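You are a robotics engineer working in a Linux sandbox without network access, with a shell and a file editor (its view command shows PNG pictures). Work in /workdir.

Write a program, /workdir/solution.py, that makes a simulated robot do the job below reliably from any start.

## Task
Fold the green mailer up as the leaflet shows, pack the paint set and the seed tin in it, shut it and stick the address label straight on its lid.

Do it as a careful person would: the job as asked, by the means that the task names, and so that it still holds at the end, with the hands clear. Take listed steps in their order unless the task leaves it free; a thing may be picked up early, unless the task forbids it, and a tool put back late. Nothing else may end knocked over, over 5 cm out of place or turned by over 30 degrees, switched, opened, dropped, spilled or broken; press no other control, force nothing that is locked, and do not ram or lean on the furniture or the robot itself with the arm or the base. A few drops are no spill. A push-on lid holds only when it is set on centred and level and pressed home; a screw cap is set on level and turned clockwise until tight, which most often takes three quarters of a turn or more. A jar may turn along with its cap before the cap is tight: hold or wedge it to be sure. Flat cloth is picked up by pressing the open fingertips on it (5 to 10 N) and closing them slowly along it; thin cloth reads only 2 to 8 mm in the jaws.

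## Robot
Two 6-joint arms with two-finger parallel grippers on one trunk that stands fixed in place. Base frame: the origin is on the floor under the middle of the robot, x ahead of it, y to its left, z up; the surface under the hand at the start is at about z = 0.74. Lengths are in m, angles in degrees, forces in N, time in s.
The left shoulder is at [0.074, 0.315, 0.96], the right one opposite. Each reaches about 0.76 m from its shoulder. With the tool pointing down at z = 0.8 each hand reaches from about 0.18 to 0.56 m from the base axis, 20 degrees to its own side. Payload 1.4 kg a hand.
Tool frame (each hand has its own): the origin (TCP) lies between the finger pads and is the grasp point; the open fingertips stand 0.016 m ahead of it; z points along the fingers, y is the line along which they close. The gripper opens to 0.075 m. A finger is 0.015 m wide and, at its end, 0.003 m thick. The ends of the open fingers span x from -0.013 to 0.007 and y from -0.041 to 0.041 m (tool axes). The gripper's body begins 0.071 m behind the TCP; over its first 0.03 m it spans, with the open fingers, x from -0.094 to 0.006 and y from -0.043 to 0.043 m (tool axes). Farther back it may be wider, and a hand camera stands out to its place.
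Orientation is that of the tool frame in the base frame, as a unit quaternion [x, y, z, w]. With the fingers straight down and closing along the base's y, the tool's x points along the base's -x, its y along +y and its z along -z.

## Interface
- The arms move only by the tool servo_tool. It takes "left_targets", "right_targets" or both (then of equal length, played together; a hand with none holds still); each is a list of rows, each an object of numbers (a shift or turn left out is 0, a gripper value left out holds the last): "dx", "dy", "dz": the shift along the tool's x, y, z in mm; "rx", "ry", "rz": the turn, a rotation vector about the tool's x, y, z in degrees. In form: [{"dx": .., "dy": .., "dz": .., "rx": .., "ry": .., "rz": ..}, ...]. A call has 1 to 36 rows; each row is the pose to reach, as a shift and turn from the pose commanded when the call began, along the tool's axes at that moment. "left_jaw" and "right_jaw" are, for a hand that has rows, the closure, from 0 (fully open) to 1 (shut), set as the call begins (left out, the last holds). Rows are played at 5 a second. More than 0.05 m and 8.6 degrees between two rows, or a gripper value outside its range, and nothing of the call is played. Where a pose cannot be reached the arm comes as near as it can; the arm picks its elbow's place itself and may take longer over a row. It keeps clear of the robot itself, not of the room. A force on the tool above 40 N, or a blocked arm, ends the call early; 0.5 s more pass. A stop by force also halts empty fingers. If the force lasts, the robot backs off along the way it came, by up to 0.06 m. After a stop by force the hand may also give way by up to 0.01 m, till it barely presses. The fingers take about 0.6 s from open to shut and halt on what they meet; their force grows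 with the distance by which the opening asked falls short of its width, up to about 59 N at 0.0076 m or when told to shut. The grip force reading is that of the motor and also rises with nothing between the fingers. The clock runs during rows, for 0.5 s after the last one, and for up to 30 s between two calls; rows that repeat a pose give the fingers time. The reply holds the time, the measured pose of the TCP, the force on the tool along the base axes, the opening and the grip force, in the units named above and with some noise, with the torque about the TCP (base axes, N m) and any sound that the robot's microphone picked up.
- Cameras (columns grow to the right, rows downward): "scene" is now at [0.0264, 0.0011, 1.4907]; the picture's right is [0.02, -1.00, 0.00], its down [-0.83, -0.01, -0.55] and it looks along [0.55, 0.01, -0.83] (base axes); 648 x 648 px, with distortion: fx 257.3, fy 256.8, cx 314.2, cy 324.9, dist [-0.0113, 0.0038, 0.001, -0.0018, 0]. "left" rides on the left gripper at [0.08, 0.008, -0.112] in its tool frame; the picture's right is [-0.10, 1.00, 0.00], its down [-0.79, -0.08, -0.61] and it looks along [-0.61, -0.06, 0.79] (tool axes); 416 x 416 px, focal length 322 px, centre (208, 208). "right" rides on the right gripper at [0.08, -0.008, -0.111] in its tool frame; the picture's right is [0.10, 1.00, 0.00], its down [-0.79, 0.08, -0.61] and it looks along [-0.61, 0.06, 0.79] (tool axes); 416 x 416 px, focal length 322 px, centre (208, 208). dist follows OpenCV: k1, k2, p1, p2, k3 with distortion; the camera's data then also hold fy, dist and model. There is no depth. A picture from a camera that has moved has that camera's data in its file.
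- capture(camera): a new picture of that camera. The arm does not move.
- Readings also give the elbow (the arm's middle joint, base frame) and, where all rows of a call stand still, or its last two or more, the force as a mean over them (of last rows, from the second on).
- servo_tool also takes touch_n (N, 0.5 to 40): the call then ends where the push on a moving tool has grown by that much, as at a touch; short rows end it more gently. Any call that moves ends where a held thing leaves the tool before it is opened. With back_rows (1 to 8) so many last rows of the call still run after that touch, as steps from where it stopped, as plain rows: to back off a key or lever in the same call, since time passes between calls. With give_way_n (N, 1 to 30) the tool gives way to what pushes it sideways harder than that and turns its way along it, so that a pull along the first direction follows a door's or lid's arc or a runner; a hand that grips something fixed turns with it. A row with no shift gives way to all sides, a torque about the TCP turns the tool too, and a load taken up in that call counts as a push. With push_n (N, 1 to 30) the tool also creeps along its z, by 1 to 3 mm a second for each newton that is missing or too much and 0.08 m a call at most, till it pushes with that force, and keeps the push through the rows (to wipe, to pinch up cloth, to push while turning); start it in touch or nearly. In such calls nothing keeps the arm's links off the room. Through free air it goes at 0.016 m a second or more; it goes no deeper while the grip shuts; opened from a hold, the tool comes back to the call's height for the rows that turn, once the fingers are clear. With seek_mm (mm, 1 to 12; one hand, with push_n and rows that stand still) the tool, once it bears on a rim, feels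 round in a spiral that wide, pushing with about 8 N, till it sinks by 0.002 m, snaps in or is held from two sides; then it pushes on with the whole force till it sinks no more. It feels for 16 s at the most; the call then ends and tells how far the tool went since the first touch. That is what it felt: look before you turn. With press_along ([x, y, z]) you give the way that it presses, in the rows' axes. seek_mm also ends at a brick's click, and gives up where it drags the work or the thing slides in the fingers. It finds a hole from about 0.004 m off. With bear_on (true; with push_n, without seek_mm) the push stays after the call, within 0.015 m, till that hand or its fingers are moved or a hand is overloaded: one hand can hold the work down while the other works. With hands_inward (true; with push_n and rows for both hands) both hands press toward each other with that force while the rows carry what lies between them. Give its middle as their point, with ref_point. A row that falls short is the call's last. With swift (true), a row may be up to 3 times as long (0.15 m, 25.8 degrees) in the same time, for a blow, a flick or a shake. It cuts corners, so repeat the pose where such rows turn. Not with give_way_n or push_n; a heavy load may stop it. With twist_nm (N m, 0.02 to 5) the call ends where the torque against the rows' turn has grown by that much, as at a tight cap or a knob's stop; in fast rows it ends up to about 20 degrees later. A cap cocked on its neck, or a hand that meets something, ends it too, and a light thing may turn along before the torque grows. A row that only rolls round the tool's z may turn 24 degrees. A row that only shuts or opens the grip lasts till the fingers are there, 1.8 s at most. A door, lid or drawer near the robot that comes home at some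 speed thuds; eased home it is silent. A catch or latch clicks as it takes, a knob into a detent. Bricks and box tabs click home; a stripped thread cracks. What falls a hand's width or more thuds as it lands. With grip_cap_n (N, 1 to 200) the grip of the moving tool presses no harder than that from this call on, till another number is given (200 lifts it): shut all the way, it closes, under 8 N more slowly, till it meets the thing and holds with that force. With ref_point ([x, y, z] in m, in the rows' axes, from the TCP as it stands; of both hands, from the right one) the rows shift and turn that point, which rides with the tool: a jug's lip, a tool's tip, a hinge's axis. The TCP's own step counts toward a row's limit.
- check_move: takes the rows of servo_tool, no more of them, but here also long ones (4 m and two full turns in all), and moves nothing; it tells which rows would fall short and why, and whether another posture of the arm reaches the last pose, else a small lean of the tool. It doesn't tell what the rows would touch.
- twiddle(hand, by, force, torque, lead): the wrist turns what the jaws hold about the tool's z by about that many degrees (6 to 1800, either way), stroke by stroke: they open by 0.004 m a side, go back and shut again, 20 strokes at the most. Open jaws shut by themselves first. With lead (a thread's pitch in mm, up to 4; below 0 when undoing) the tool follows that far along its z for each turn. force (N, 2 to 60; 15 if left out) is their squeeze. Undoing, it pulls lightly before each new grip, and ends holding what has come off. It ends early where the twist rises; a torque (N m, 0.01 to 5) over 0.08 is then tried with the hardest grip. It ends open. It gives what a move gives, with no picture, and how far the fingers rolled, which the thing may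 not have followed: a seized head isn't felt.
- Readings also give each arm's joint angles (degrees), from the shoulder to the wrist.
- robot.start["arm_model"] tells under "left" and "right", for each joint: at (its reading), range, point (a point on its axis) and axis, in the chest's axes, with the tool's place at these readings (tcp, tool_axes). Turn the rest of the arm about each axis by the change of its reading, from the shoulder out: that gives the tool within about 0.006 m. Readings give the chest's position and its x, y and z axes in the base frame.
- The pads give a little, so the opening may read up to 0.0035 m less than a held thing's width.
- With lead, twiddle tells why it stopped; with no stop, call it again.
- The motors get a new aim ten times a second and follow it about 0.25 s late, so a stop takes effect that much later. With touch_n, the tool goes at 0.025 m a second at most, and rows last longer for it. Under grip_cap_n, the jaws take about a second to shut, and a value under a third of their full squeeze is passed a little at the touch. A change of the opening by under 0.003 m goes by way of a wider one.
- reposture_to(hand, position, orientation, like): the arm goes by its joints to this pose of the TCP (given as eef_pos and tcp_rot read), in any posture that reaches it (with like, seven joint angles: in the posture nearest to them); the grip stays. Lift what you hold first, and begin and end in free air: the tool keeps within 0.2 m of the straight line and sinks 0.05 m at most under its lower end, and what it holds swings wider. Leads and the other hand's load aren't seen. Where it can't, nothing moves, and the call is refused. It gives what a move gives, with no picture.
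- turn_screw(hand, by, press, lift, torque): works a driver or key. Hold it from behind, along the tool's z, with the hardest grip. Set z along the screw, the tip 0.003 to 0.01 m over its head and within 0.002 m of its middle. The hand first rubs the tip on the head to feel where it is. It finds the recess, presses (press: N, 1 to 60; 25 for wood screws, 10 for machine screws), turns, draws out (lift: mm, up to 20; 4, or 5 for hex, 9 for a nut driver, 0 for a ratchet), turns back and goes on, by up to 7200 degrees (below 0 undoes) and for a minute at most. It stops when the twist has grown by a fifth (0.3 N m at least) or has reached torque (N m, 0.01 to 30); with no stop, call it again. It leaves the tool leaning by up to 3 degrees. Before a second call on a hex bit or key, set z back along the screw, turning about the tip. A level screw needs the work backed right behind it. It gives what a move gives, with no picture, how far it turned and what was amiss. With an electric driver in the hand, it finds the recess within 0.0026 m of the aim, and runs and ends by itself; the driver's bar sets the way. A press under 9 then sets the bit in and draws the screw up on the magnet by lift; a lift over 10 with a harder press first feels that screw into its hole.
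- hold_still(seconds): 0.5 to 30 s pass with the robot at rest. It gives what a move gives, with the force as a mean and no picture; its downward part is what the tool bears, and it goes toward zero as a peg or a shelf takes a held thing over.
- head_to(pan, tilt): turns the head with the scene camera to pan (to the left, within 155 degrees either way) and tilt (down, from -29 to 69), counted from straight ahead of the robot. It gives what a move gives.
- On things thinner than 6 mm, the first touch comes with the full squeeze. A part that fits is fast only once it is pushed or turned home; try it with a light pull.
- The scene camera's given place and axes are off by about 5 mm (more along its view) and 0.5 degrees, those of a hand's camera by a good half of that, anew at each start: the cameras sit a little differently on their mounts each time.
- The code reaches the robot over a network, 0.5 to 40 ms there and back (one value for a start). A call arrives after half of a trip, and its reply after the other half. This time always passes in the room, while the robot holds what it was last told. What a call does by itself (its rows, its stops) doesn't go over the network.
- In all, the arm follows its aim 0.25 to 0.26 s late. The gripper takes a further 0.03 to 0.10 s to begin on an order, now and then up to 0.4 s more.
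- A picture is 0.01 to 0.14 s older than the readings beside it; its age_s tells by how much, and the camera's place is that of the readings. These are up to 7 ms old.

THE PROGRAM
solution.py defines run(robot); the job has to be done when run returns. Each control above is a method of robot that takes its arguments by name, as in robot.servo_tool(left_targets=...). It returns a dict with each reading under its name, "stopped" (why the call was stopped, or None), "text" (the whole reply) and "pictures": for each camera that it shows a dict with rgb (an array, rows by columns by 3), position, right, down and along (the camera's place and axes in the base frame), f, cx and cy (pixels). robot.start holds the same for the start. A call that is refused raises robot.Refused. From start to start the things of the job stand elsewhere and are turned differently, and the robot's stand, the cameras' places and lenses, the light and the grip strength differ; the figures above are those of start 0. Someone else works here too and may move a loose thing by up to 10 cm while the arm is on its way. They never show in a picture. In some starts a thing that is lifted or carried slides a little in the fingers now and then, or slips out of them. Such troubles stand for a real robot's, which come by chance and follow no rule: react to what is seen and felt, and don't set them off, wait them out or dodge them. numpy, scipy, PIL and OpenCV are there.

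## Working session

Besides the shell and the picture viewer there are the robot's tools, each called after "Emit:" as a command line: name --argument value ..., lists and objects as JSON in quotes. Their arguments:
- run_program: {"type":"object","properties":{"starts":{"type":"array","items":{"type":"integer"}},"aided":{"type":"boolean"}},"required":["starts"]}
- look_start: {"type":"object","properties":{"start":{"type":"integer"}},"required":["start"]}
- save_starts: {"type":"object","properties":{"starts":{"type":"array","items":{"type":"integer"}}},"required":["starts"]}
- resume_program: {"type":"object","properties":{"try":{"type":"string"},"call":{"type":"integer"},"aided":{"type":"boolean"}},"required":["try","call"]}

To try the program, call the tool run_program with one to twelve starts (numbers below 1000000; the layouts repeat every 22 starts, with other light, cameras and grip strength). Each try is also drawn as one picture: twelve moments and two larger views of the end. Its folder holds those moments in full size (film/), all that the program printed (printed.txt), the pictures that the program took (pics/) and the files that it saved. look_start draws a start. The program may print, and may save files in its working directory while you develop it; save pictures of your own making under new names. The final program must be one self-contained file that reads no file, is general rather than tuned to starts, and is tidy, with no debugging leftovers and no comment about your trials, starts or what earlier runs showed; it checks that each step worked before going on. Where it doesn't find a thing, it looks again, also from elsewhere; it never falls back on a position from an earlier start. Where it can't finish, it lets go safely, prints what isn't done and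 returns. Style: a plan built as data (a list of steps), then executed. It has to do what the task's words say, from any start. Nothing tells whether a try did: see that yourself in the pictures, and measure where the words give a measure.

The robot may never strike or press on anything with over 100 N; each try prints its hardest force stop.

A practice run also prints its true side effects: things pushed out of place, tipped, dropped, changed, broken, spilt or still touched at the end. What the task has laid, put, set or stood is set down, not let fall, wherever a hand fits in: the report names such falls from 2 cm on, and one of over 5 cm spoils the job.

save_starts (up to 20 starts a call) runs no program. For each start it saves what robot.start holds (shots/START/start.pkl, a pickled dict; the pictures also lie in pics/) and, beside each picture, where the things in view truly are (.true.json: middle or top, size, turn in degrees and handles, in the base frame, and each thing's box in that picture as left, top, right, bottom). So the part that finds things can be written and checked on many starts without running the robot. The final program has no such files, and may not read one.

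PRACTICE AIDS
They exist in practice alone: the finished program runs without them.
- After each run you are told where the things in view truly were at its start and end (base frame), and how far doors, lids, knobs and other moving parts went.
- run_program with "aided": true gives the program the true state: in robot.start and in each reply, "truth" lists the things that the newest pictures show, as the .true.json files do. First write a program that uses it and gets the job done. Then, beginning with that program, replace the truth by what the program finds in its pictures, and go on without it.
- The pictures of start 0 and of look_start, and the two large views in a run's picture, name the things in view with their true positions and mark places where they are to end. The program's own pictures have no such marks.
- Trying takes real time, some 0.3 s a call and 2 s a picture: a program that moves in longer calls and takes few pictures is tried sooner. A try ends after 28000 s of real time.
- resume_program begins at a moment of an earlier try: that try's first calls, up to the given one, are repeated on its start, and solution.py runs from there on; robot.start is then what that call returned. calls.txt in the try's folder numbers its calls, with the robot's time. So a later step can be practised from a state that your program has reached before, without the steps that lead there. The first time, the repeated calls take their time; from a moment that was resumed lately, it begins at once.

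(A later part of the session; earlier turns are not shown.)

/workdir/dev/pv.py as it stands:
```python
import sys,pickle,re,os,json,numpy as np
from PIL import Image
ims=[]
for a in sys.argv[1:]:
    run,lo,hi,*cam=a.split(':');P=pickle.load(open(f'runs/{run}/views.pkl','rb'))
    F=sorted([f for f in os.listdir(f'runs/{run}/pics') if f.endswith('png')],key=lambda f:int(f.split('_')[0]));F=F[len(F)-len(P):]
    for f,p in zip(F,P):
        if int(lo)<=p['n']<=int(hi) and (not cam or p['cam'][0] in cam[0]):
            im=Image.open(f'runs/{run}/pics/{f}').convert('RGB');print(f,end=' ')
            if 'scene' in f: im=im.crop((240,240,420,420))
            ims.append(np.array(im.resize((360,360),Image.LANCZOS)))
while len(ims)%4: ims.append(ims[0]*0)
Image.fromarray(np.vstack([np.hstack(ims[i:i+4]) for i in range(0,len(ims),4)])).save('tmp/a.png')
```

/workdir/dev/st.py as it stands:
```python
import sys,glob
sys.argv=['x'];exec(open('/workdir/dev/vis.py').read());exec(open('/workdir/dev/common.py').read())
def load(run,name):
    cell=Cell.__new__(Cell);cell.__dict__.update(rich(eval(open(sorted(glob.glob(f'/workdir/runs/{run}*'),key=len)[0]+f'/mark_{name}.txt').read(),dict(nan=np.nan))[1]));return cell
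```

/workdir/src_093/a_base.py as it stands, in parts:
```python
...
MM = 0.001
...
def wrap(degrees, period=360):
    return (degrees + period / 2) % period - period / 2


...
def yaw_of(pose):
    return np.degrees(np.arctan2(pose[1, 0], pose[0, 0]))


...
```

```bash
cd /workdir && sed -n '534,712p' runs/093_start27/out.txt | cut -c1-210; python3 dev/pv.py 093_start27:1650:1660 093_start27:1905:1916 093_start27:1990:2021
```

```text
== 2259s #1580 locate left seed tin 
== 2264s #1583 pack left seed tin 
  strain 0.6 
2271 #1590  .pack l[-329,-77,16] e[1,-1,0] F[-0.1,0.6,-0.8] w75 
2276 #1594  .pack l[-329,-75,46] e[0,1,-1] F[0.4,-1.3,2.1] w49 
2283 #1599  .pack l[34,22,92] e[-3,-1,-3] F[-0.2,-0.3,1.1] w49 
2284 #1601  .pack l[34,21,57] e[-2,-1,-3] F[-0.3,-0.7,1.6] w49 
2286 #1603  .pack l[34,20,14] e[-2,-3,-4] F[-0.4,-0.8,1.8] w49 
2288 #1605  .pack l[36,20,9] e[-1,-2,-1] F[0.2,0.8,-2.3] w49 
2292 #1609  .pack l[36,22,96] e[0,-1,1] F[0.0,0.6,-0.7] w60 
  seen |
== 2302s #1619 locate left paint set 
== 2306s #1622 pack left paint set 
  strain 0.6 
2317 #1629  .pack l[-239,-68,16] e[1,-2,0] F[-0.2,0.9,-1.2] w75 
2323 #1633  .pack l[-239,-67,45] e[1,-1,0] F[-0.2,-0.0,0.1] w34 
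2327 #1638  .pack l[-42,-24,94] e[0,-2,-1] F[-0.1,0.2,-0.1] w34 
2329 #1640  .pack l[-41,-22,65] e[1,1,5] F[0.2,2.4,-4.0] w33 
2331 #1642  .pack l[-41,-17,25] e[1,6,7] F[0.3,1.1,-3.6] w34 
2332 #1644  .pack l[-39,-11,22] e[3,12,12] F[0.4,1.1,-6.8] w34 
2336 #1648  .pack l[-43,6,93] e[-1,1,-2] F[-0.1,-0.7,1.3] w45 
  seen x=399 y=75 |
== 2348s #1658 fold_wing left 
   hold0 0.9 [lean30@-68 cam@-93] J6:58 F#14:12 ap29 sag87
fold_wing strain 0.94 hold [lean30@-68 cam@-93] [ -5. -10.] push [lean70@-135 cam@-45] [lean70@-146 cam@-52] [lean60@-167 cam@-68]
  strain 0.9 
2366 #1662  .press r[-2,-12,6] e[3,-2,-1] F[-0.2,0.2,-15.5] w0 
2372 #1666  .follow l[-126,69,107] e[1,-2,-3] F[-0.4,-0.2,0.1] w0 
2373 #1668  .follow l[-124,60,111] e[1,-1,1] F[-0.0,0.3,0.1] w0 
2374 #1670  .follow l[-116,32,107] e[6,-6,0] F[0.3,-0.4,0.1] w0 
2375 #1672  .follow l[-117,30,107] e[0,1,1] F[0.1,-1.0,-0.1] w0 
2376 #1674  .follow l[-112,24,107] e[-1,1,1] F[1.0,-0.3,0.3] w0 
2377 #1676  .follow l[-107,21,108] e[-1,2,0] F[1.0,-1.6,0.0] w0 
2380 #1678  .follow l[-98,18,111] e[-1,1,-1] F[2.0,-0.1,0.1] w0 
2381 #1680  .follow l[-87,16,112] e[2,0,-4] F[1.1,-0.4,0.7] w0 
2382 #1682  .follow l[-82,19,115] e[-1,1,-4] F[1.3,0.6,0.8] w0 
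2384 #1684  .follow l[-73,22,118] e[-1,0,-6] F[1.4,0.4,0.9] w0 
2385 #1686  .follow l[-68,25,119] e[-3,-2,-5] F[2.1,1.2,0.4] w0 
2386 #1688  .follow l[-60,33,121] e[-1,1,-4] F[1.9,1.5,0.5] w0 
2387 #1690  .follow l[-52,39,124] e[1,1,-1] F[1.0,1.7,-0.0] w0 
2407 #1694  .wait l[-52,40,123] e[1,2,-1] F[1.0,1.7,-0.0] w0 r[-2,-12,6] e[3,-2,-1] F[-0.1,0.1,-15.3] w0 x=398 y=75 B=88 lid=-4 Lw=152
2410 #1696  .stroke l[-108,21,119] e[1,-1,-2] F[-0.5,-0.6,0.4] w0 
2412 #1698  .unpress r[-6,-8,33] e[0,2,1] F[-0.2,-0.1,-0.1] w0 
  seen lid=-1 Lw=91 |
== 2423s #1705 fold_wing right 
   hold0 0.7 [lean30@-112 cam@-104] J3:46 F#15:16 ap31 sag82
fold_wing strain 0.72 hold [lean30@-112 cam@-104] [ -5. -10.] push [lean70@-45 cam@-130] [lean80@-11 cam@-105] [lean80@-0 cam@-93]
  strain 0.7 
2444 #1711  .press l[-6,-16,5] e[-1,-6,-2] F[0.2,0.7,-16.0] w0 
2450 #1715  .follow r[120,91,108] e[-1,1,0] F[1.1,-0.4,0.7] w0 
2451 #1717  .follow r[121,80,107] e[-1,-1,-1] F[1.3,-0.5,1.0] w0 
2452 #1719  .follow r[122,49,106] e[-2,-4,-4] F[1.1,-2.2,0.5] w0 
2454 #1721  .follow r[123,43,106] e[-1,-3,-2] F[-1.2,-0.9,-0.4] w0 
2455 #1723  .follow r[119,35,106] e[1,0,-1] F[-0.5,-1.9,0.7] w0 
2456 #1725  .follow r[114,28,106] e[2,0,-2] F[-3.5,-0.2,-1.1] w0 
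2457 #1727  .follow r[101,20,111] e[-4,-3,0] F[-0.6,-1.4,0.6] w0 
2458 #1729  .follow r[96,22,112] e[1,1,-3] F[-1.4,-0.6,0.2] w0 
2460 #1731  .follow r[85,23,115] e[1,1,-5] F[-2.3,0.1,1.2] w0 
2461 #1733  .follow r[78,26,117] e[2,1,-7] F[-3.8,0.7,1.0] w0 
2462 #1735  .follow r[68,32,119] e[0,3,-7] F[-2.9,1.4,1.5] w0 
2462 #1737  .follow r[60,39,123] e[0,3,-3] F[-1.7,1.5,0.5] w0 
2463 #1739  .follow r[54,45,127] e[1,1,1] F[-1.8,1.8,-0.8] w0 
2484 #1743  .wait l[-6,-16,5] e[-1,-6,-2] F[0.4,0.8,-16.1] w0 r[54,45,127] e[1,2,2] F[-1.5,1.6,-0.9] w0 B=87 Lw=91 Rw=152
2487 #1745  .stroke r[107,27,123] e[0,1,1] F[-0.1,-0.1,-0.4] w0 
2490 #1747  .unpress l[-5,-9,33] e[0,1,1] F[-0.1,0.0,-0.3] w0 
  seen Rw=92 |
== 2503s #1756 fold_flap left 
  strain 99.0 -> slide 430 -10 -90 
2521 #1764  .tow l[-98,0,34] e[-1,0,-1] F[0.4,0.4,-0.2] w0 r[98,1,34] e[1,1,-1] F[-0.5,0.2,-0.1] w0 
2522 #1766  .tow l[-96,-1,36] e[1,-1,1] F[5.5,-0.1,-0.4] w0 r[95,-1,36] e[-2,-1,1] F[-5.4,0.2,-0.7] w0 
2524 #1768  .tow l[-81,0,34] e[1,-1,-1] F[5.6,0.2,-0.2] w0 r[110,8,36] e[-2,-1,1] F[-5.0,-0.2,-0.0] w0 
2525 #1771  .tow l[-71,3,36] e[1,-2,1] F[5.7,0.4,-0.3] w0 r[120,14,36] e[-2,1,1] F[-4.9,-0.5,0.5] w0 
2527 #1774  .tow l[-77,14,36] e[0,2,1] F[5.7,-0.3,-0.3] w0 r[114,6,36] e[-2,-4,1] F[-5.3,0.1,-0.2] w0 
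2528 #1777  .tow l[-72,3,34] e[3,-6,-1] F[5.3,1.2,-0.0] w0 r[115,47,37] e[-1,5,2] F[-4.7,-1.1,0.2] w0 
2530 #1780  .tow l[-91,20,35] e[2,0,0] F[5.7,0.4,0.0] w0 r[100,17,34] e[-1,-2,-1] F[-5.3,0.2,0.1] w0 
2531 #1783  .tow l[-93,-1,34] e[1,-1,-1] F[5.4,-0.1,0.0] w0 r[97,24,35] e[-2,0,0] F[-4.6,-0.8,0.9] w0 
2533 #1786  .tow l[-121,3,33] e[-1,0,-1] F[0.2,0.0,-0.1] w0 r[118,14,35] e[-1,0,1] F[0.6,-0.6,0.6] w0 
  tow [-97, 0] [97, 0] 6x -> 430 -10 -90
  seen x=432 y=-11 yaw=-90 F=90 tuck=0 |
2552 #1800  .press r[65,-8,62] e[1,-3,-2] F[-0.0,0.4,-12.4] w0 
2564 #1806  .fold_flap l[-48,64,207] e[0,-2,-2] F[-0.0,0.2,0.1] w30 
2572 #1810  .fold_flap l[-49,49,183] e[-1,-1,1] F[1.9,2.5,-0.3] w2 
2592 #1814  .wait l[-48,49,183] e[0,-2,1] F[1.9,2.7,-0.5] w2 r[65,-7,62] e[1,-3,-2] F[0.2,0.3,-12.2] w0 x=435 y=-11 yaw=-91 B=85 tuck=79 Rw=91
2594 #1816  .fold_flap l[-48,41,194] e[-1,-1,0] F[0.8,0.9,-0.9] w2 
2597 #1820  .fold_flap l[-89,25,210] e[-2,0,1] F[1.7,1.6,-1.5] w20 
2599 #1822  .unpress r[63,-5,91] e[-1,0,2] F[-0.4,0.5,-0.5] w0 
  seen B=85 lid=4 tuck=44 |
== 2612s #1831 lower_lid left 
  strain 0.4 
2627 #1837  .follow l[-19,71,177] e[-3,5,3] F[0.7,-0.4,-6.1] w20 
2629 #1839  .follow l[-19,53,177] e[-3,6,4] F[0.7,-0.5,-7.2] w20 
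2630 #1841  .follow l[-19,27,169] e[-3,-2,0] F[0.6,0.2,-6.9] w20 
2631 #1843  .follow l[-20,-4,148] e[-5,-16,-15] F[-0.7,1.2,-4.0] w20 
2633 #1845  .follow l[-18,-9,146] e[-2,-6,-7] F[-0.2,0.4,-2.6] w20 
2634 #1847  .follow l[-18,-17,139] e[-2,0,-2] F[0.4,0.2,-2.3] w20 
2635 #1849  .follow l[-18,-26,125] e[-2,2,-2] F[0.4,-0.1,-2.1] w20 
2636 #1851  .follow l[-18,-33,111] e[-2,4,1] F[0.6,-0.2,-2.4] w20 
2637 #1853  .follow l[-18,-42,91] e[-3,1,-3] F[-0.3,-0.6,-1.5] w20 
2658 #1857  .wait l[-19,-43,90] e[-3,0,-4] F[-0.3,-0.5,-1.1] w20 r[182,-47,237] e[1,-1,1] F[-0.6,0.1,0.0] w0 x=430 y=-13 B=87 lid=83 tuck=46
2661 #1859  .lower_lid l[-17,-3,178] e[-1,0,0] F[0.2,0.2,-0.5] w20 
  seen F=83 lid=51 tuck=47 |
== 2672s #1868 curl_flap left 
  strain 0.5 
2692 #1876  .push_flap l[-6,-107,118] e[1,0,-1] F[-0.3,-0.1,0.6] w0 r[-10,70,47] e[0,1,-1] F[-0.2,0.2,-0.1] w0 
2693 #1878  .push_flap l[-8,-92,111] e[-1,-3,0] F[0.0,0.2,-0.2] w0 r[-10,69,48] e[0,0,-1] F[0.3,-0.3,0.1] w0 
2694 #1880  .push_flap l[-9,-87,109] e[-2,-4,-1] F[0.2,1.4,-0.6] w0 r[-10,69,48] e[0,0,0] F[0.4,-1.3,-0.0] w0 
2695 #1882  .push_flap l[-9,-81,99] e[-2,-4,-1] F[0.5,2.5,-1.4] w0 r[-10,69,48] e[0,0,-1] F[0.4,-2.0,0.3] w0 
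2696 #1884  .push_flap l[-9,-73,90] e[-2,-4,-1] F[0.3,2.9,-1.2] w0 r[-10,69,48] e[0,0,-1] F[0.2,-2.3,0.4] w0 
2697 #1886  .push_flap l[-8,-62,83] e[-2,-2,0] F[0.1,2.8,-1.4] w0 r[-10,69,48] e[0,-1,-1] F[0.1,-2.3,0.2] w0 
2698 #1888  .push_flap l[-8,-51,75] e[-2,-2,-2] F[-0.0,2.4,-0.6] w0 r[-10,69,48] e[0,-1,-1] F[0.1,-2.4,0.2] w0 
2699 #1890  .push_flap l[-8,-38,72] e[-3,-1,-1] F[0.4,2.8,-1.2] w0 r[-10,68,48] e[0,-1,-1] F[0.1,-2.4,0.1] w0 
2700 #1892  .push_flap l[-8,-38,72] e[-3,-1,-1] F[0.4,2.9,-1.3] w0 r[-10,68,48] e[0,-1,-1] F[0.1,-2.4,0.1] w0 
2701 #1894  .push_flap l[-8,-38,72] e[-3,-1,-1] F[0.4,2.9,-1.3] w0 r[-10,68,48] e[0,-1,-1] F[0.1,-2.4,0.1] w0 
2701 #1896  .push_flap l[-8,-38,72] e[-3,-1,-1] F[0.4,2.9,-1.3] w0 r[-10,68,48] e[0,-1,-1] F[0.1,-2.4,0.1] w0 
2702 #1898  .push_flap l[-8,-38,72] e[-3,-1,-1] F[0.4,2.9,-1.3] w0 r[-9,69,48] e[1,-1,-1] F[-0.0,-2.3,-0.0] w0 
2703 #1900  .push_flap l[-7,-57,81] e[-1,2,0] F[-0.2,0.6,-0.0] w0 r[-9,69,48] e[1,0,-1] F[0.4,-1.8,0.3] w0 
2705 #1902  .push_flap l[-7,-77,94] e[-1,0,2] F[0.3,0.5,-1.0] w0 r[-8,72,51] e[2,3,3] F[-0.6,-0.5,-0.5] w0 
2706 #1904  .push_flap l[-6,-102,107] e[1,2,2] F[0.1,-0.0,-0.7] w0 r[-10,72,52] e[0,3,4] F[-0.4,-0.2,-0.3] w0 
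2708 #1906  .unpress r[-9,71,107] e[1,2,-1] F[-0.3,0.0,0.1] w0 
  seen lid=46 tuck=67 |
== 2721s #1915 tuck_flap left 
  strain 1.1 
2747 #1927  .push_flap l[-4,-30,156] e[1,1,-1] F[-0.3,-0.3,0.6] w68 r[-10,71,48] e[0,1,0] F[-0.1,-0.1,0.0] w0 x=432 lid=46 tuck=66
2748 #1931  .push_flap l[-7,-24,140] e[-2,-1,0] F[0.1,0.9,-0.7] w68 r[-12,67,49] e[-2,-3,0] F[0.4,-0.4,0.3] w0 x=430 lid=48 tuck=70
2749 #1935  .push_flap l[-8,-18,138] e[-3,2,-2] F[0.2,1.3,-0.3] w68 r[-12,66,48] e[-2,-4,0] F[0.4,-1.3,0.2] w0 tuck=77
2750 #1939  .push_flap l[-8,-13,135] e[-4,5,0] F[0.1,1.8,-1.0] w68 r[-12,65,48] e[-2,-5,0] F[-0.2,-1.3,0.1] w0 tuck=87
2750 #1943  .push_flap l[-8,-9,129] e[-4,4,-2] F[-0.1,1.8,-0.7] w69 r[-12,65,48] e[-2,-5,0] F[-0.3,-1.7,-0.0] w0 tuck=97
2751 #1947  .push_flap l[-8,-5,126] e[-3,1,-3] F[-0.1,2.5,-0.7] w69 r[-12,65,48] e[-2,-5,0] F[-0.3,-1.7,-0.0] w0 tuck=104
2753 #1951  .push_flap l[-8,-6,121] e[-3,0,-3] F[0.1,3.0,-0.9] w60 r[-12,65,48] e[-2,-5,0] F[-0.1,-1.8,-0.1] w0 tuck=110
2754 #1955  .push_flap l[-8,-11,119] e[-3,2,1] F[0.2,2.9,-1.7] w54 r[-12,65,48] e[-2,-5,0] F[-0.2,-1.7,-0.0] w0 lid=51 tuck=113
2755 #1959  .push_flap l[-8,-20,110] e[-3,2,1] F[-0.1,2.7,-1.4] w47 r[-12,65,48] e[-2,-5,0] F[0.2,-2.1,-0.1] w0 lid=56
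2756 #1963  .push_flap l[-8,-24,101] e[-3,0,-1] F[0.3,3.0,-1.2] w47 r[-12,65,48] e[-2,-5,0] F[0.2,-2.1,-0.1] w0 lid=63 tuck=111
2757 #1967  .push_flap l[-8,-29,92] e[-4,-1,-3] F[0.0,2.7,-1.0] w47 r[-12,65,48] e[-2,-5,0] F[-0.1,-1.7,-0.0] w0 lid=65 tuck=108
2759 #1971  .push_flap l[-8,-34,90] e[-4,0,-1] F[0.1,2.0,-1.5] w42 r[-12,66,48] e[-2,-4,-1] F[0.3,-1.5,-0.1] w0 yaw=-93 lid=69
2761 #1975  .push_flap l[-9,-47,86] e[-4,-5,-6] F[0.0,-0.0,-0.7] w36 r[-10,73,49] e[0,3,1] F[0.0,-0.1,0.1] w0 lid=75 tuck=95
2762 #1979  .push_flap l[-8,-49,85] e[-4,-3,-5] F[-0.6,-1.6,0.4] w30 r[-9,73,49] e[1,3,1] F[-0.0,0.1,0.1] w0 lid=76
2764 #1983  .push_flap l[-7,-51,122] e[-2,1,1] F[-0.3,-0.8,0.7] w36 r[-9,71,50] e[1,1,1] F[-0.6,0.3,-0.1] w0 
2766 #1986  .unpress r[-11,71,109] e[-1,1,1] F[-0.1,0.1,0.3] w0 
  seen lid=76 tuck=103 | tuck+8 doubt108
== 2781s #1995 press_lid left 
2796 #2001  .follow l[-12,-39,87] e[-2,-4,-6] F[0.0,-0.6,-0.4] w0 
2797 #2003  .follow l[-12,-39,82] e[-2,-2,-1] F[0.2,0.0,-0.9] w0 
2798 #2005  .follow l[-12,-40,79] e[-2,-1,5] F[0.5,0.7,-3.7] w0 
2799 #2007  .follow l[-12,-40,78] e[-2,-1,13] F[0.5,1.8,-9.3] w0 
2829 #2009  .wait l[-12,-40,78] e[-2,-1,13] F[0.5,1.5,-9.4] w0 r[184,-36,239] e[1,0,3] F[-1.1,1.1,-0.4] w0 lid=86 tuck=90
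2832 #2011  .unpress l[-11,-39,117] e[-1,0,2] F[0.1,-0.3,-0.7] w0 
  seen F=90 B=90 lid=83 tuck=90 | F+5
  seen | F+5
  FAILED
== 2842s #2020 press_lid left RETRY
2849 #2024  .follow l[-13,-39,80] e[-3,-2,0] F[0.3,-0.1,-2.4] w0 
2850 #2026  .follow l[-13,-39,79] e[-3,-1,7] F[0.7,-0.2,-6.1] w0 
2851 #2028  .follow l[-13,-39,77] e[-3,0,13] F[1.3,0.3,-12.2] w0 
2882 #2030  .wait l[-13,-39,77] e[-3,0,13] F[1.3,0.3,-12.2] w0 r[185,-40,238] e[1,-1,2] F[-1.3,1.1,-0.4] w0 
2884 #2032  .unpress l[-10,-40,115] e[0,-1,0] F[-0.2,0.1,0.1] w0 
  seen | F+5
  seen | F+5
  FAILED
== 2890s #2039 press_lid left RETRY
2897 #2043  .follow l[-13,-40,80] e[-3,-2,0] F[0.6,0.4,-2.7] w0 
2898 #2045  .follow l[-13,-41,79] e[-3,-2,7] F[1.0,0.2,-6.5] w0 
2899 #2047  .follow l[-13,-41,77] e[-3,-2,13] F[1.5,0.7,-12.6] w0 
2930 #2049  .wait l[-13,-41,77] e[-3,-2,13] F[1.4,0.7,-12.7] w0 r[184,-41,237] e[1,-2,2] F[-1.2,1.1,-0.4] w0 
2932 #2051  .unpress l[-9,-40,116] e[1,-1,1] F[-0.2,0.1,-0.5] w0 
  seen y=-14 | F+6
  seen | F+6
  FAILED
== 2938s #2058 press_lid left RETRY
2945 #2062  .follow l[-13,-41,80] e[-3,-3,0] F[0.5,0.0,-2.5] w0 
2946 #2064  .follow l[-13,-41,79] e[-3,-2,7] F[1.2,0.3,-6.3] w0 
2947 #2066  .follow l[-14,-41,78] e[-4,-2,13] F[1.7,0.8,-12.7] w0 
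2978 #2068  .wait l[-13,-41,78] e[-3,-2,13] F[1.6,0.8,-12.8] w0 r[185,-40,237] e[1,-1,1] F[-1.0,0.4,-0.2] w0 
2980 #2070  .unpress l[-8,-41,115] e[2,-1,0] F[-0.4,0.2,0.1] w0 
  seen | F+6
  seen | F+6
  FAILED
GAVE UP press the lid shut
2988 #2079  .let_go l[-183,-55,234] e[-2,-1,-1] F[2.3,1.8,-0.6] w15 
2989 #2081  .let_go r[185,-41,237] e[1,-1,0] F[-0.8,0.5,-0.3] w15 
1692_left.png 1697_scene.png 1698_left.png 1699_right.png 1954_scene.png 1955_left.png 1956_right.png 2034_scene.png 2035_left.png 2036_right.png 2050_left.png 2059_scene.png 2060_left.png 2061_right.png 
```

View /workdir/tmp/a.png

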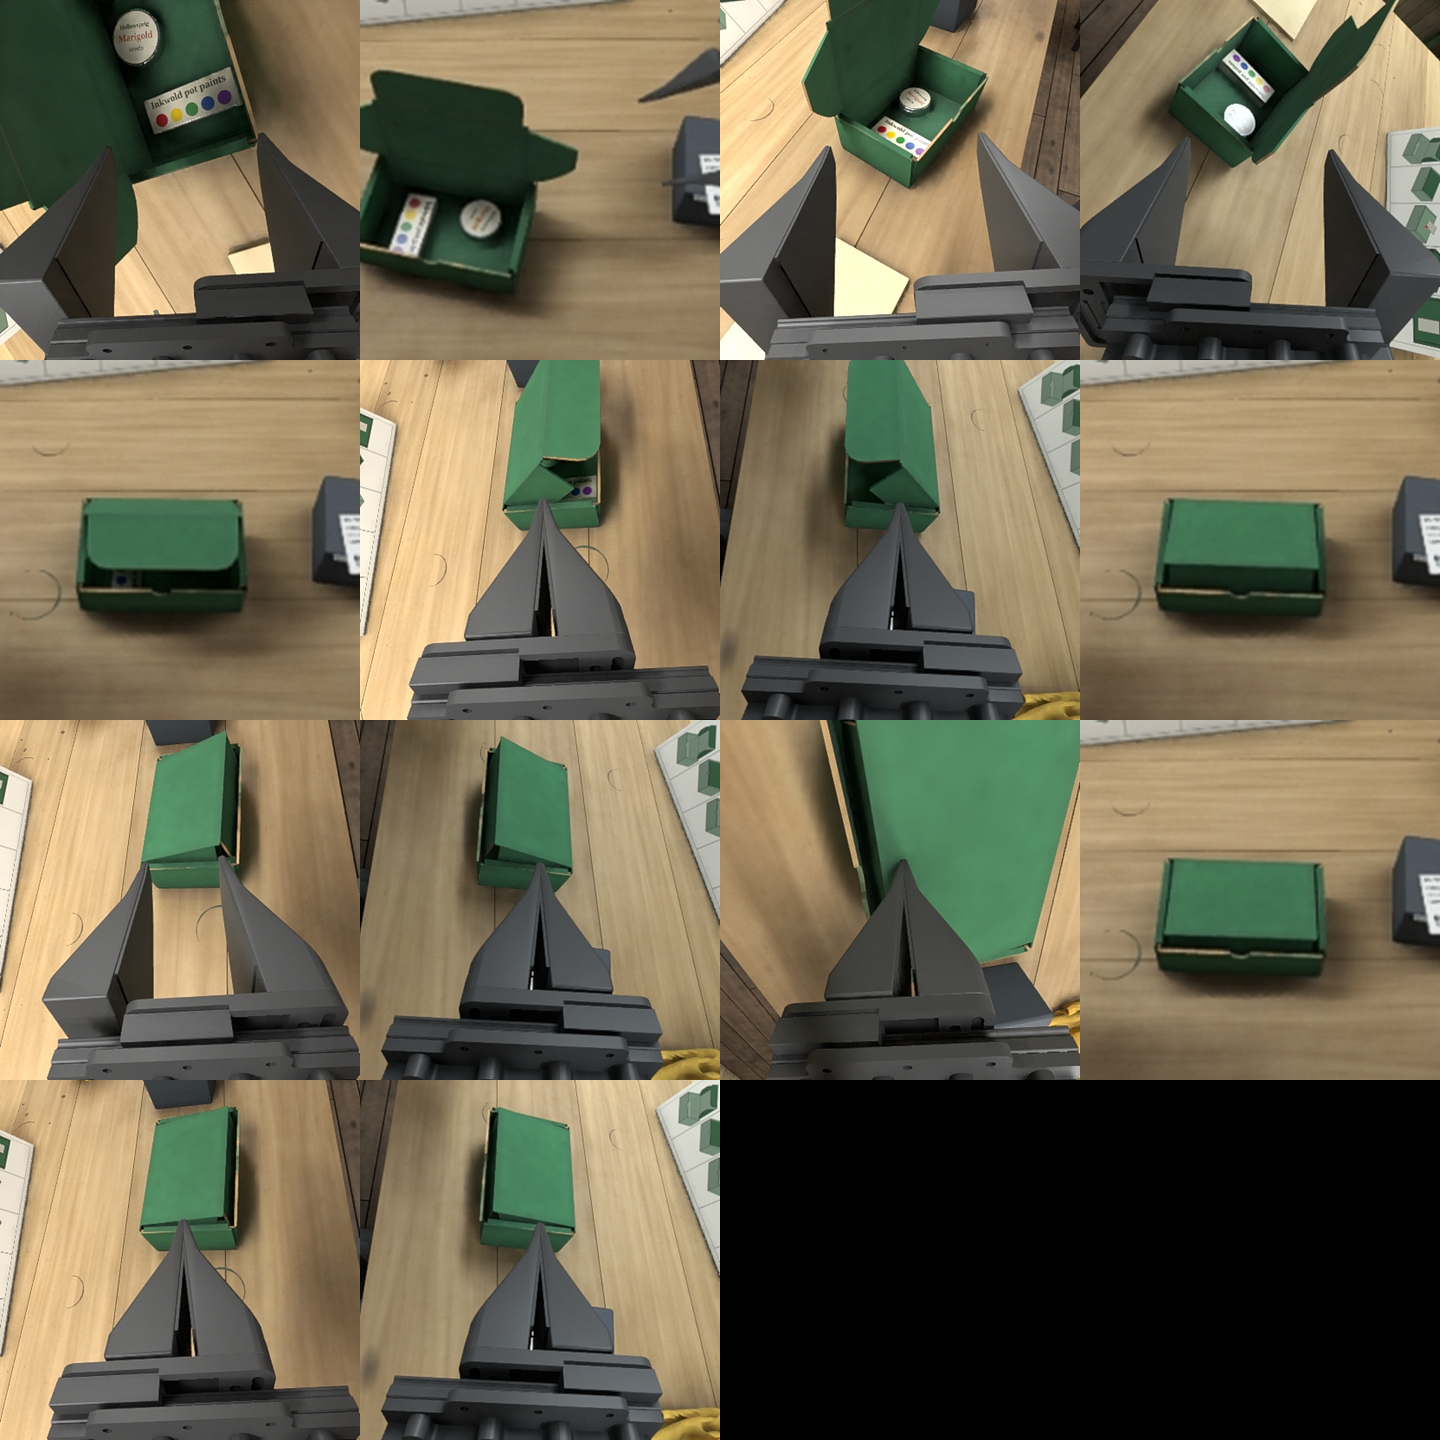

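```bash
cd /workdir && for r in runs/09[0-3]_start*; do echo $r $(grep "\.pack" $r/out.txt | awk '{print $4}' | awk 'NR%7==3||NR%7==6' | tr '\n' ' '); done | grep '\['; python3 dev/pv.py 093_start27:1626:1640; cat src/c_things.py
```

```text
runs/091_start1 l[37,6,93] l[33,2,7] l[-41,4,91] l[-45,-1,7]
runs/091_start10 l[34,5,91] l[36,5,11] l[-43,5,93] l[-45,3,11]
runs/091_start12 l[34,3,90] l[34,4,9] l[-43,5,93] l[-45,3,9]
runs/091_start16 l[35,23,93] l[34,20,9] l[-42,1,92] l[-44,0,8]
runs/091_start21 l[35,5,93] l[34,2,8] l[-43,4,92] l[-46,0,8]
runs/091_start4 l[34,22,92] l[37,20,9] l[-44,2,92] l[-42,2,8]
runs/091_start7 l[34,21,92] l[35,19,8] l[-42,3,92] l[-44,1,9]
runs/093_start22 l[34,21,93] l[34,19,9] l[-44,1,91] l[-45,-1,9]
runs/093_start26 l[37,20,93] l[36,19,8] l[-43,3,93] l[-43,1,8]
runs/093_start27 l[34,22,92] l[36,20,9] l[-42,-24,94] l[-39,-11,22]
runs/093_start28 l[36,7,90] l[36,7,11] l[-42,3,91] l[-44,0,8]
runs/093_start31 l[35,20,92] l[36,18,8] l[-43,4,93] l[-44,1,14]
runs/093_start33 l[35,20,91] l[35,21,11]
runs/093_start35 l[36,25,94] l[34,20,8] l[-43,4,92] l[-43,0,8]
runs/093_start37 l[37,22,92] l[38,19,8] l[-41,2,92] l[-41,0,8]
runs/093_start40 l[33,17,90] l[34,17,8] l[-42,2,92] l[-44,0,7]
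runs/093_start41 l[36,6,93] l[33,3,9] l[-43,2,92] l[-46,0,8]
runs/093_start42 l[34,6,95] l[36,5,12] l[-40,4,93] l[-44,2,8]
runs/093_start43 l[33,21,94] l[32,19,9] l[-44,3,94] l[-44,0,9]
1668_left.png 1677_right.png 

# ------------------------------------------------------------------------- things on the table

PAINTS, TIN, LABEL, BOARD, FEEDER = 'paint set', 'seed tin', 'label', 'board', 'feeder'
GIFTS = (TIN, PAINTS)
SIZES = {name: np.array(size) * MM for name, size in {
    PAINTS: (90, 34, 18), TIN: (50, 50, 18), LABEL: (50, 76, 0), BOARD: (130, 180, 9), FEEDER: (120, 118, 75)}.items()}


def rectangle(length, width):
    return np.array([(1, 1, 0), (-1, 1, 0), (-1, -1, 0), (1, -1, 0)]) * (length / 2, width / 2, 0)


class Map:
    """A view laid flat on a level square round a point: rows along x, columns along y."""

    def __init__(self, view, centre, reach, cell):
        steps = np.arange(-reach, reach, cell)
        self.cell, self.points = cell, np.stack(np.meshgrid(steps, steps, 0, indexing='ij'), -1)[:, :, 0] + centre
        self.pixels = view.project(self.points).astype(np.float32)
        self.seen = self.of(np.ones(view.shape)) > 0.99

    def of(self, image):
        return cv2.remap(image.astype(np.float32), self.pixels, None, cv2.INTER_LINEAR)

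    def rims(self, image, faint):
        """A layer that sums, over any area, to the length of its rim along which the image falls outwards."""
        disc = cv2.getStructuringElement(cv2.MORPH_ELLIPSE, (2 * round(8 * MM / self.cell) + 1,) * 2)
        unprinted = cv2.morphologyEx(self.of(image), cv2.MORPH_CLOSE, disc)
        slope = np.array(np.gradient(blurred(unprinted, 1.2 * MM / self.cell), self.cell / MM)) * grown(self.seen, -2)
        slope /= np.sqrt((slope ** 2).sum(0) + faint ** 2)
        return -(np.gradient(slope[0], axis=0) + np.gradient(slope[1], axis=1)) * self.cell

    def find(self, layer, polygons, yaws):
        """The pose at which the polygons cover most of the layer, and how much that is."""
        half = int(np.linalg.norm(polygons, axis=-1).max() / self.cell) + 2
        layer, best = cv2.copyMakeBorder(layer.astype(np.float32), *[half] * 4, cv2.BORDER_CONSTANT), (None, -np.inf)
        for yaw in yaws:
            stencil = np.zeros((8 * half + 4,) * 2, np.float32)
            for polygon in polygons:
                corners = 4 * (apply(turn('z', yaw), polygon)[:, 1::-1] / self.cell + half) + 1.5
                cv2.fillConvexPoly(stencil, np.round(corners * 8).astype(np.int32), 1, shift=3)
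            stencil = cv2.resize(stencil, None, fx=0.25, fy=0.25, interpolation=cv2.INTER_AREA)
            _, covered, _, (column, row) = cv2.minMaxLoc(cv2.matchTemplate(layer, stencil, cv2.TM_CCORR))
            if covered > best[1]:
                best = shift(self.points[row, column]) @ turn('z', yaw), covered
        return best


def find_blank(view):
    """The flat mailer, or None."""
    table, panels = Map(view, (0.5, 0, TABLE), 0.65, 4 * MM), apply(Mailer().stack(), CORNERS) * (1, 1, 0)
    pose, green = table.find(table.of(view.green) * table.cell ** 2, panels, range(-180, 180, 3))
    if green > 0.85 * sum(cv2.contourArea(panel[:, :2].astype(np.float32)) for panel in panels):
        return Mailer(x=pose[0, 3] / MM, y=pose[1, 3] / MM, yaw=yaw_of(pose))
    return None


def find_thing(view, name, top, reach, image=None):
    """The thing whose pale top lies within reach of the point `top` and at its height, or None."""
    size = SIZES[name]
    outline = apply(turn('z', np.arange(0, 360, 10)), (23.5 * MM, 0, 0)) if name == TIN else rectangle(*size[:2])
    if image is None:
        red, _, blue = np.moveaxis(view.rgb, -1, 0)
        image = np.log(np.minimum(blue ** 3 / (red + 1) ** 2, blue) + 40)
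    pose = shift(top)
    for cell, span, yaws in ((1.5 * MM, reach, range(0, 180, 4)), (0.5 * MM, 8 * MM, np.arange(-4, 4.1, 0.5))):
        flat = Map(view, pose[:3, 3], span + np.linalg.norm(size) / 2, cell)
        pose, rim = flat.find(flat.rims(image, 0.025 if view.joints is None else 0.05), [outline],
                              [0] if name == TIN else yaw_of(pose) + np.array(yaws))
    if rim < (0.62 if name in GIFTS else 0.72) * cv2.arcLength(outline[:, :2].astype(np.float32), True):
        return None
    return Block(pose @ shift(0, 0, -size[2] / 2), size)


def find_label(view, top, reach):
    """The label and the feeder that it juts from, by name, with their y towards the feeder's back."""
    label = find_thing(view, LABEL, top, reach)
    if label is None:
        return {}
    behind = rectangle(0.07, 0.02) + (0, 0.075, 0)
    pose = min((label.pose, label.pose @ turn('z', 180)),
               key=lambda pose: sample(view.light, view.project(apply(pose, behind)), 255).sum())
    return {LABEL: Block(pose, label.size), FEEDER: Block(pose @ shift(0, 0.046, -0.0375), SIZES[FEEDER])}


def find_surroundings(view):
    """The x of the table's near edge, and the things found on the table, by name."""
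    table = Map(view, (0.5, 0, TABLE), 0.7, 2 * MM)
    x, y, _ = np.moveaxis(table.points, -1, 0)
    bare = (np.abs(y) < 0.55) & (table.of(view.green + view.hidden) < 0.5)
    middle = bare & (np.abs(x - 0.55) < 0.15)
    paleness = np.log((view.rgb[..., 2] + 10) / (view.rgb[..., 0] + 10))
    paleness -= np.median(table.of(paleness)[middle])
    bright = (view.light > 0.5 * np.median(table.of(view.light)[middle])) & ~view.green
    wood = (table.of(bright & (np.abs(paleness) < 0.15)) - 0.5) * bare * (x < 0.6)
    edge = x[np.cumsum(wood.sum(1)).argmin(), 0]

    white = grown(grown(grown(bright & (paleness > 0.15), -1), 6), -5)
    foot, length = table.find(np.gradient(table.of(white), axis=0) * table.seen * (x > 0.5) * table.cell,
                              [rectangle(0.008, 0.42)], range(-40, 41))
    things = {'leaflet': Block(foot @ turn('y', 20) @ shift(0.05, 0, 0.14), (0.1, 0.44, 0.32)) if length > 0.3 else None}
    yellow = grown(table.of(bright & (paleness < -0.4)) * (x > edge) > 0.5, -4)
    count, patches, stats, _ = cv2.connectedComponentsWithStats(grown(yellow, 8).astype(np.uint8))
    if count > 1:
        centre, size, yaw = cv2.minAreaRect(table.points[patches == 1 + stats[1:, -1].argmax(), :2].astype(np.float32))
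        things['shirt'] = Block(shift(*centre, TABLE) @ turn('z', yaw), (*size, 0.14))

    things[BOARD] = find_thing(view, BOARD, (0.5, 0, TABLE + SIZES[BOARD][2]), 0.6, 5 * paleness.clip(0.02, 0.15) * bright)
    for name in GIFTS:
        things[name] = things[BOARD] and find_thing(view, name, things[BOARD].top + SIZES[name] * UP, 0.16)
    things.update(find_label(view, (0.5, 0, TABLE + SIZES[FEEDER][2]), 0.55))
    return edge, {name: thing for name, thing in things.items() if thing}
```

View /workdir/tmp/a.png

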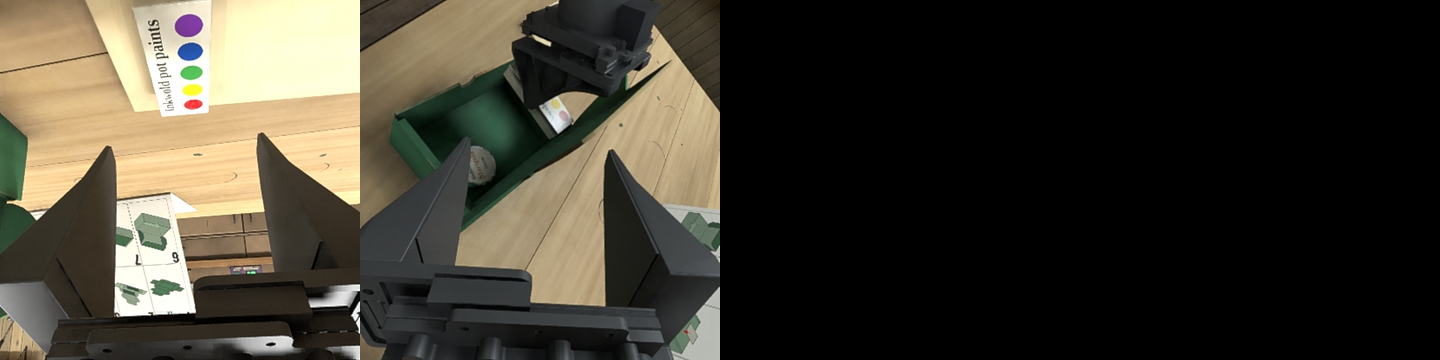

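```bash
cd /workdir && cat > /tmp/q.py <<'E'
exec(open('/workdir/dev/st.py').read())
import os,re
for r in sorted(glob.glob('runs/09[13]_start*')):
    ms=sorted(int(m[5:-4]) for m in os.listdir(r) if m.startswith('mark_'))
    c=load(r[5:],ms[-1])
    print(r[5:],[(n[:4],np.round(b.top/MM).astype(int).tolist(),round(wrap(yaw_of(b.pose)-90,180))) for n,b in c.packed.items()])
E
python3 /tmp/q.py; for s in 22 41; do sed -n '/tuck_flap left/,$p' runs/093_start$s/out.txt | tail -n +14 | cut -c1-200; done
```

```text
091_start0 []
091_start1 [('seed', [33, 3, 21], 0), ('pain', [-48, -2, 21], -2)]
091_start10 [('seed', [39, 8, 21], -8), ('pain', [-49, 2, 21], -2)]
091_start11 []
091_start12 [('seed', [38, 5, 21], 1), ('pain', [-47, 1, 21], -1)]
091_start15 []
091_start16 [('seed', [36, 19, 21], 6), ('pain', [-44, 0, 21], -1)]
091_start19 []
091_start21 [('seed', [34, 4, 21], 0), ('pain', [-48, -1, 21], -1)]
091_start4 [('seed', [38, 20, 21], 20), ('pain', [-45, 1, 21], -1)]
091_start5 []
091_start7 [('seed', [37, 23, 21], 3), ('pain', [-45, -3, 21], -3)]
093_start22 [('seed', [36, 22, 21], 3), ('pain', [-48, -2, 21], -2)]
093_start26 [('seed', [36, 17, 21], 12), ('pain', [-47, 3, 21], -1)]
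093_start27 [('seed', [35, 20, 21], 13), ('pain', [-44, -16, 21], -1)]
093_start28 [('seed', [40, 7, 21], 2), ('pain', [-47, -3, 21], -1)]
093_start31 [('seed', [36, 15, 21], 14), ('pain', [-46, 1, 21], -2)]
093_start33 [('seed', [35, 21, 21], 5)]
093_start35 [('seed', [35, 18, 21], 4), ('pain', [-44, 2, 21], -1)]
093_start37 [('seed', [37, 24, 21], 19), ('pain', [-41, -1, 21], -1)]
093_start40 [('seed', [34, 14, 21], 10), ('pain', [-47, -3, 21], -3)]
093_start41 [('seed', [34, 7, 21], -2), ('pain', [-48, 1, 21], -1)]
093_start42 [('seed', [39, 2, 21], 7), ('pain', [-45, 4, 21], -1)]
093_start43 [('seed', [34, 14, 21], 11), ('pain', [-46, -4, 21], -3)]
1968 #1371  .push_flap l[-8,-30,93] e[-4,-2,-2] F[-0.2,1.6,-1.0] w42 r[-10,68,47] e[-1,-4,-1] F[0.0,-1.3,-0.5] w0 lid=69 tuck=105
1969 #1375  .push_flap l[-9,-42,92] e[-4,-5,-5] F[-0.0,0.1,-1.1] w37 r[-9,75,49] e[1,3,1] F[-0.3,0.0,-0.4] w0 lid=74 tuck=92
1970 #1379  .push_flap l[-8,-44,91] e[-4,-4,-4] F[0.3,-0.0,-1.2] w30 r[-10,79,50] e[0,7,3] F[-0.4,0.1,-0.3] w0 lid=76
1972 #1383  .push_flap l[-6,-43,128] e[-2,-1,1] F[0.6,1.4,-1.5] w36 r[-9,73,47] e[1,0,-1] F[0.2,-0.3,0.3] w0 
1974 #1386  .unpress r[-9,74,108] e[1,1,0] F[-0.5,-0.1,-0.5] w0 
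  seen lid=76 tuck=103 | tuck+11
== 1987s #1395 press_lid left 
2001 #1401  .follow l[-11,-40,88] e[-1,-4,-3] F[-0.1,-0.4,-1.1] w0 
2002 #1403  .follow l[-11,-40,79] e[-1,-3,-3] F[-0.1,-0.2,-0.7] w0 
2003 #1405  .follow l[-11,-41,71] e[-1,-2,-2] F[-0.1,-0.1,-0.7] w0 
2004 #1407  .follow l[-11,-41,63] e[-1,-2,-2] F[-0.0,0.2,-0.8] w0 
2035 #1409  .wait l[-11,-41,63] e[-1,-2,-2] F[0.0,0.2,-0.7] w0 r[203,9,226] e[1,-1,0] F[-0.4,0.2,0.1] w0 lid=98 tuck=81
2037 #1411  .unpress l[-11,-40,115] e[-1,0,1] F[0.1,0.2,-0.2] w0 
  seen x=405 F=90 B=90 lid=92 tuck=90 Rw=90 | x+7 F+5 lid-6 tuck+9
== 2046s #1420 locate_label right 
== 2049s #1423 stick_label right 
  strain 0.7 
2062 #1430  .stick_label r[312,42,78] e[0,-1,-1] F[0.0,0.7,-0.0] w36 
2068 #1434  .stick_label r[310,48,143] e[0,0,1] F[0.1,0.6,-0.2] w0 
2090 #1443  .stick_label r[21,-32,76] e[1,0,-1] F[0.1,-0.2,0.2] w0 
2093 #1447  .press l[19,25,67] e[-1,-1,-1] F[-0.0,-0.1,-3.1] w0 
While trying to stick the label on the lid: right hand would fall short: row 15, 16 (row 15: the arm would meet the other arm; short by 0.004 m and 0.0 degrees; no clear posture reaches the last pose 
  at Trouble perform stick_label move_ move play
2095 #1452  .let_go l[20,24,69] e[1,0,3] F[-0.0,-0.1,-0.8] w15 
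2097 #1454  .let_go l[12,28,117] e[0,-1,0] F[-0.2,-0.2,0.0] w15 
2098 #1456  .let_go r[20,-32,81] e[-1,1,4] F[-0.4,0.4,-0.9] w25 
2100 #1458  .let_go r[21,-32,121] e[0,-1,0] F[-0.3,0.5,-0.2] w25 
  seen x=401 y=27 | x+7 F+6 B+6 lid-6 tuck+9
== 2113s #1467 press_label 
  strain 0.0 
2165 #1484  .press_label l[41,27,75] e[-2,1,1] F[0.1,-0.2,-0.5] w0 
2166 #1486  .unpress l[41,26,100] e[-1,1,1] F[0.1,-0.2,-0.4] w0 
While trying to press the label down: the label is askew
  at Trouble perform press_label
2170 #1491  .let_go l[-33,-3,179] e[-1,-1,1] F[0.5,0.1,-0.4] w75 
2172 #1493  .let_go r[207,10,227] e[1,-1,1] F[-0.8,0.4,-0.3] w40 
  seen | x+8 F+6 lid-6 tuck+9
  FAILED
== 2177s #1500 press_label RETRY
  strain 0.0 
2228 #1517  .press_label l[43,25,76] e[0,0,2] F[-0.1,-0.0,-0.6] w0 
2230 #1519  .unpress l[41,25,98] e[-2,-1,0] F[-0.1,-0.1,0.1] w0 
While trying to press the label down: the label is askew
  at Trouble perform press_label
2234 #1524  .let_go l[-33,-3,178] e[-1,-1,-1] F[0.1,-0.1,0.1] w75 
2236 #1526  .let_go r[202,6,228] e[0,-1,1] F[-0.2,0.2,-0.1] w55 
  seen yaw=-100 | x+7 F+6 lid-6 tuck+9
  FAILED
== 2241s #1533 press_label RETRY
  strain 0.0 
2292 #1550  .press_label l[40,24,73] e[-2,-1,-1] F[-0.1,0.1,0.1] w0 
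2293 #1552  .unpress l[42,25,100] e[-1,0,1] F[-0.1,-0.1,-0.4] w0 
While trying to press the label down: the label is askew
  at Trouble perform press_label
2298 #1557  .let_go l[-33,-4,179] e[-1,-2,0] F[0.3,0.2,-0.2] w75 
2298 #1559  .let_go r[202,9,226] e[-1,0,0] F[0.5,-0.1,0.2] w70 
  seen | x+7 F+6 lid-5 tuck+9
  FAILED
== 2304s #1566 press_label RETRY
  strain 0.0 
   stop 2324.9 stopped in row 10 (left hand): the force on the tool passed its limit at 40 N (the reading ['perform', 'press_label']
2386 #1593  .press_label l[40,25,73] e[-2,0,0] F[0.4,0.1,-0.0] w0 
2388 #1595  .unpress l[39,25,97] e[-3,1,-2] F[0.2,-0.2,0.4] w0 
While trying to press the label down: the label is askew
  at Trouble perform press_label
2393 #1601  .let_go l[-32,-1,181] e[0,0,2] F[0.3,0.1,-0.5] w75 
2394 #1603  .let_go r[203,9,227] e[0,0,0] F[-0.4,0.1,-0.1] w75 
  seen | x+7 F+6 lid-5 tuck+9
  FAILED
GAVE UP press the label down
ALL DONE 2400 cpu 443
2401 #1613  .let_go l[-184,-98,204] e[2,-1,0] F[-1.0,-0.0,-0.0] w75 
2402 #1615  .let_go r[202,9,226] e[0,0,0] F[0.0,-0.0,0.0] w75 
1942 #1340  .push_flap l[-8,-32,92] e[-3,0,-1] F[0.3,2.3,-1.7] w40 r[-10,67,48] e[0,-3,0] F[-0.2,-1.4,-0.3] w0 yaw=-93 lid=70
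1943 #1344  .push_flap l[-8,-45,89] e[-3,-5,-5] F[0.4,1.0,-1.2] w37 r[-10,75,51] e[0,4,3] F[-0.3,-0.1,-0.3] w0 lid=75 tuck=94
1944 #1348  .push_flap l[-8,-46,89] e[-4,-4,-4] F[0.1,0.2,-0.7] w30 r[-10,76,51] e[0,6,3] F[-0.2,0.1,-0.2] w0 lid=77
1946 #1352  .push_flap l[-5,-48,124] e[0,0,1] F[-0.1,0.1,-0.7] w36 r[-9,71,49] e[1,1,1] F[-0.4,-0.1,-0.1] w0 y=5
1948 #1355  .unpress r[-10,72,107] e[0,1,-1] F[0.3,-0.4,0.2] w0 
  seen yaw=-93 lid=76 tuck=103 | tuck+9 doubt81
== 1963s #1364 press_lid left 
1975 #1370  .follow l[-9,-38,87] e[1,-3,-3] F[-0.3,-0.3,-1.1] w0 
1976 #1372  .follow l[-9,-40,78] e[1,-2,-3] F[-0.3,-0.2,-0.9] w0 
1977 #1374  .follow l[-9,-40,71] e[1,-1,-2] F[-0.1,-0.1,-0.9] w0 
1978 #1376  .follow l[-9,-40,63] e[1,0,-1] F[-0.1,0.1,-1.4] w0 
2008 #1378  .wait l[-10,-40,63] e[1,0,-1] F[-0.0,0.1,-1.4] w0 r[187,-34,235] e[0,-1,-1] F[-0.1,-0.2,0.1] w0 lid=97 tuck=81
2010 #1380  .unpress l[-9,-39,115] e[1,0,1] F[0.1,0.2,-0.6] w0 
  seen x=399 B=90 lid=92 tuck=90 Rw=90 | x+8 lid-5 tuck+8 Rw-5
== 2020s #1389 locate_label right 
== 2024s #1392 stick_label right 
  strain 3.6 -> slide 430 -10 -90 (1s)
2045 #1400  .tow l[-99,0,34] e[-2,0,-1] F[0.4,-0.1,0.1] w0 r[100,1,33] e[3,1,-2] F[-1.2,0.0,-0.5] w0 
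2046 #1402  .tow l[-97,2,35] e[0,2,1] F[5.8,-0.2,-0.3] w0 r[99,1,33] e[2,1,-2] F[-6.2,-0.3,-0.5] w0 
2048 #1404  .tow l[-85,21,36] e[-1,4,1] F[6.1,-0.4,-0.8] w0 r[109,21,33] e[0,-6,-2] F[-5.3,0.5,0.6] w0 
2049 #1407  .tow l[-96,3,37] e[-1,0,2] F[6.5,0.3,-1.4] w0 r[98,29,33] e[0,-1,-2] F[-5.5,-0.2,0.3] w0 
2051 #1410  .tow l[-124,-2,36] e[-2,0,-1] F[0.4,-0.1,0.3] w0 r[122,10,30] e[0,-1,-3] F[0.4,-0.2,0.9] w0 
  tow [-97, 0] [97, 0] 2x -> 428 -11 -90
  seen x=427 y=-10 yaw=-89 | lid-5 tuck+8 x+7 Rw-5
2068 #1425  .stick_label r[383,-78,78] e[0,0,-1] F[-0.1,0.1,0.1] w36 
2074 #1429  .stick_label r[381,-72,143] e[-1,0,1] F[-0.2,-0.0,-0.7] w0 
2088 #1436  .stick_label r[17,-36,80] e[0,0,-1] F[0.2,-0.1,0.2] w0 
2094 #1440  .press l[19,25,68] e[-1,-1,0] F[0.2,0.1,-3.1] w0 
2099 #1444  .stick_label r[27,-85,100] e[1,-2,0] F[-1.2,0.8,-1.2] w10 
2101 #1446  .unpress l[21,26,99] e[1,1,6] F[0.5,0.0,-1.0] w0 
  seen | x+7 tuck+8 Rw-5
== 2112s #1453 press_label 
  strain 0.0 
2168 #1472  .press_label r[35,21,74] e[0,-2,-1] F[0.2,-0.0,0.1] w0 
2169 #1474  .unpress r[35,24,100] e[0,0,0] F[0.1,-0.2,0.3] w0 
  seen | x+9 lid-6 Rw-5 tuck+10
ALL DONE 2182 cpu 403
2184 #1488  .let_go l[-196,-26,230] e[1,0,1] F[-0.9,-0.2,0.2] w15 
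2184 #1490  .let_go r[181,-53,234] e[0,0,-1] F[-0.3,0.0,-0.1] w75 
```

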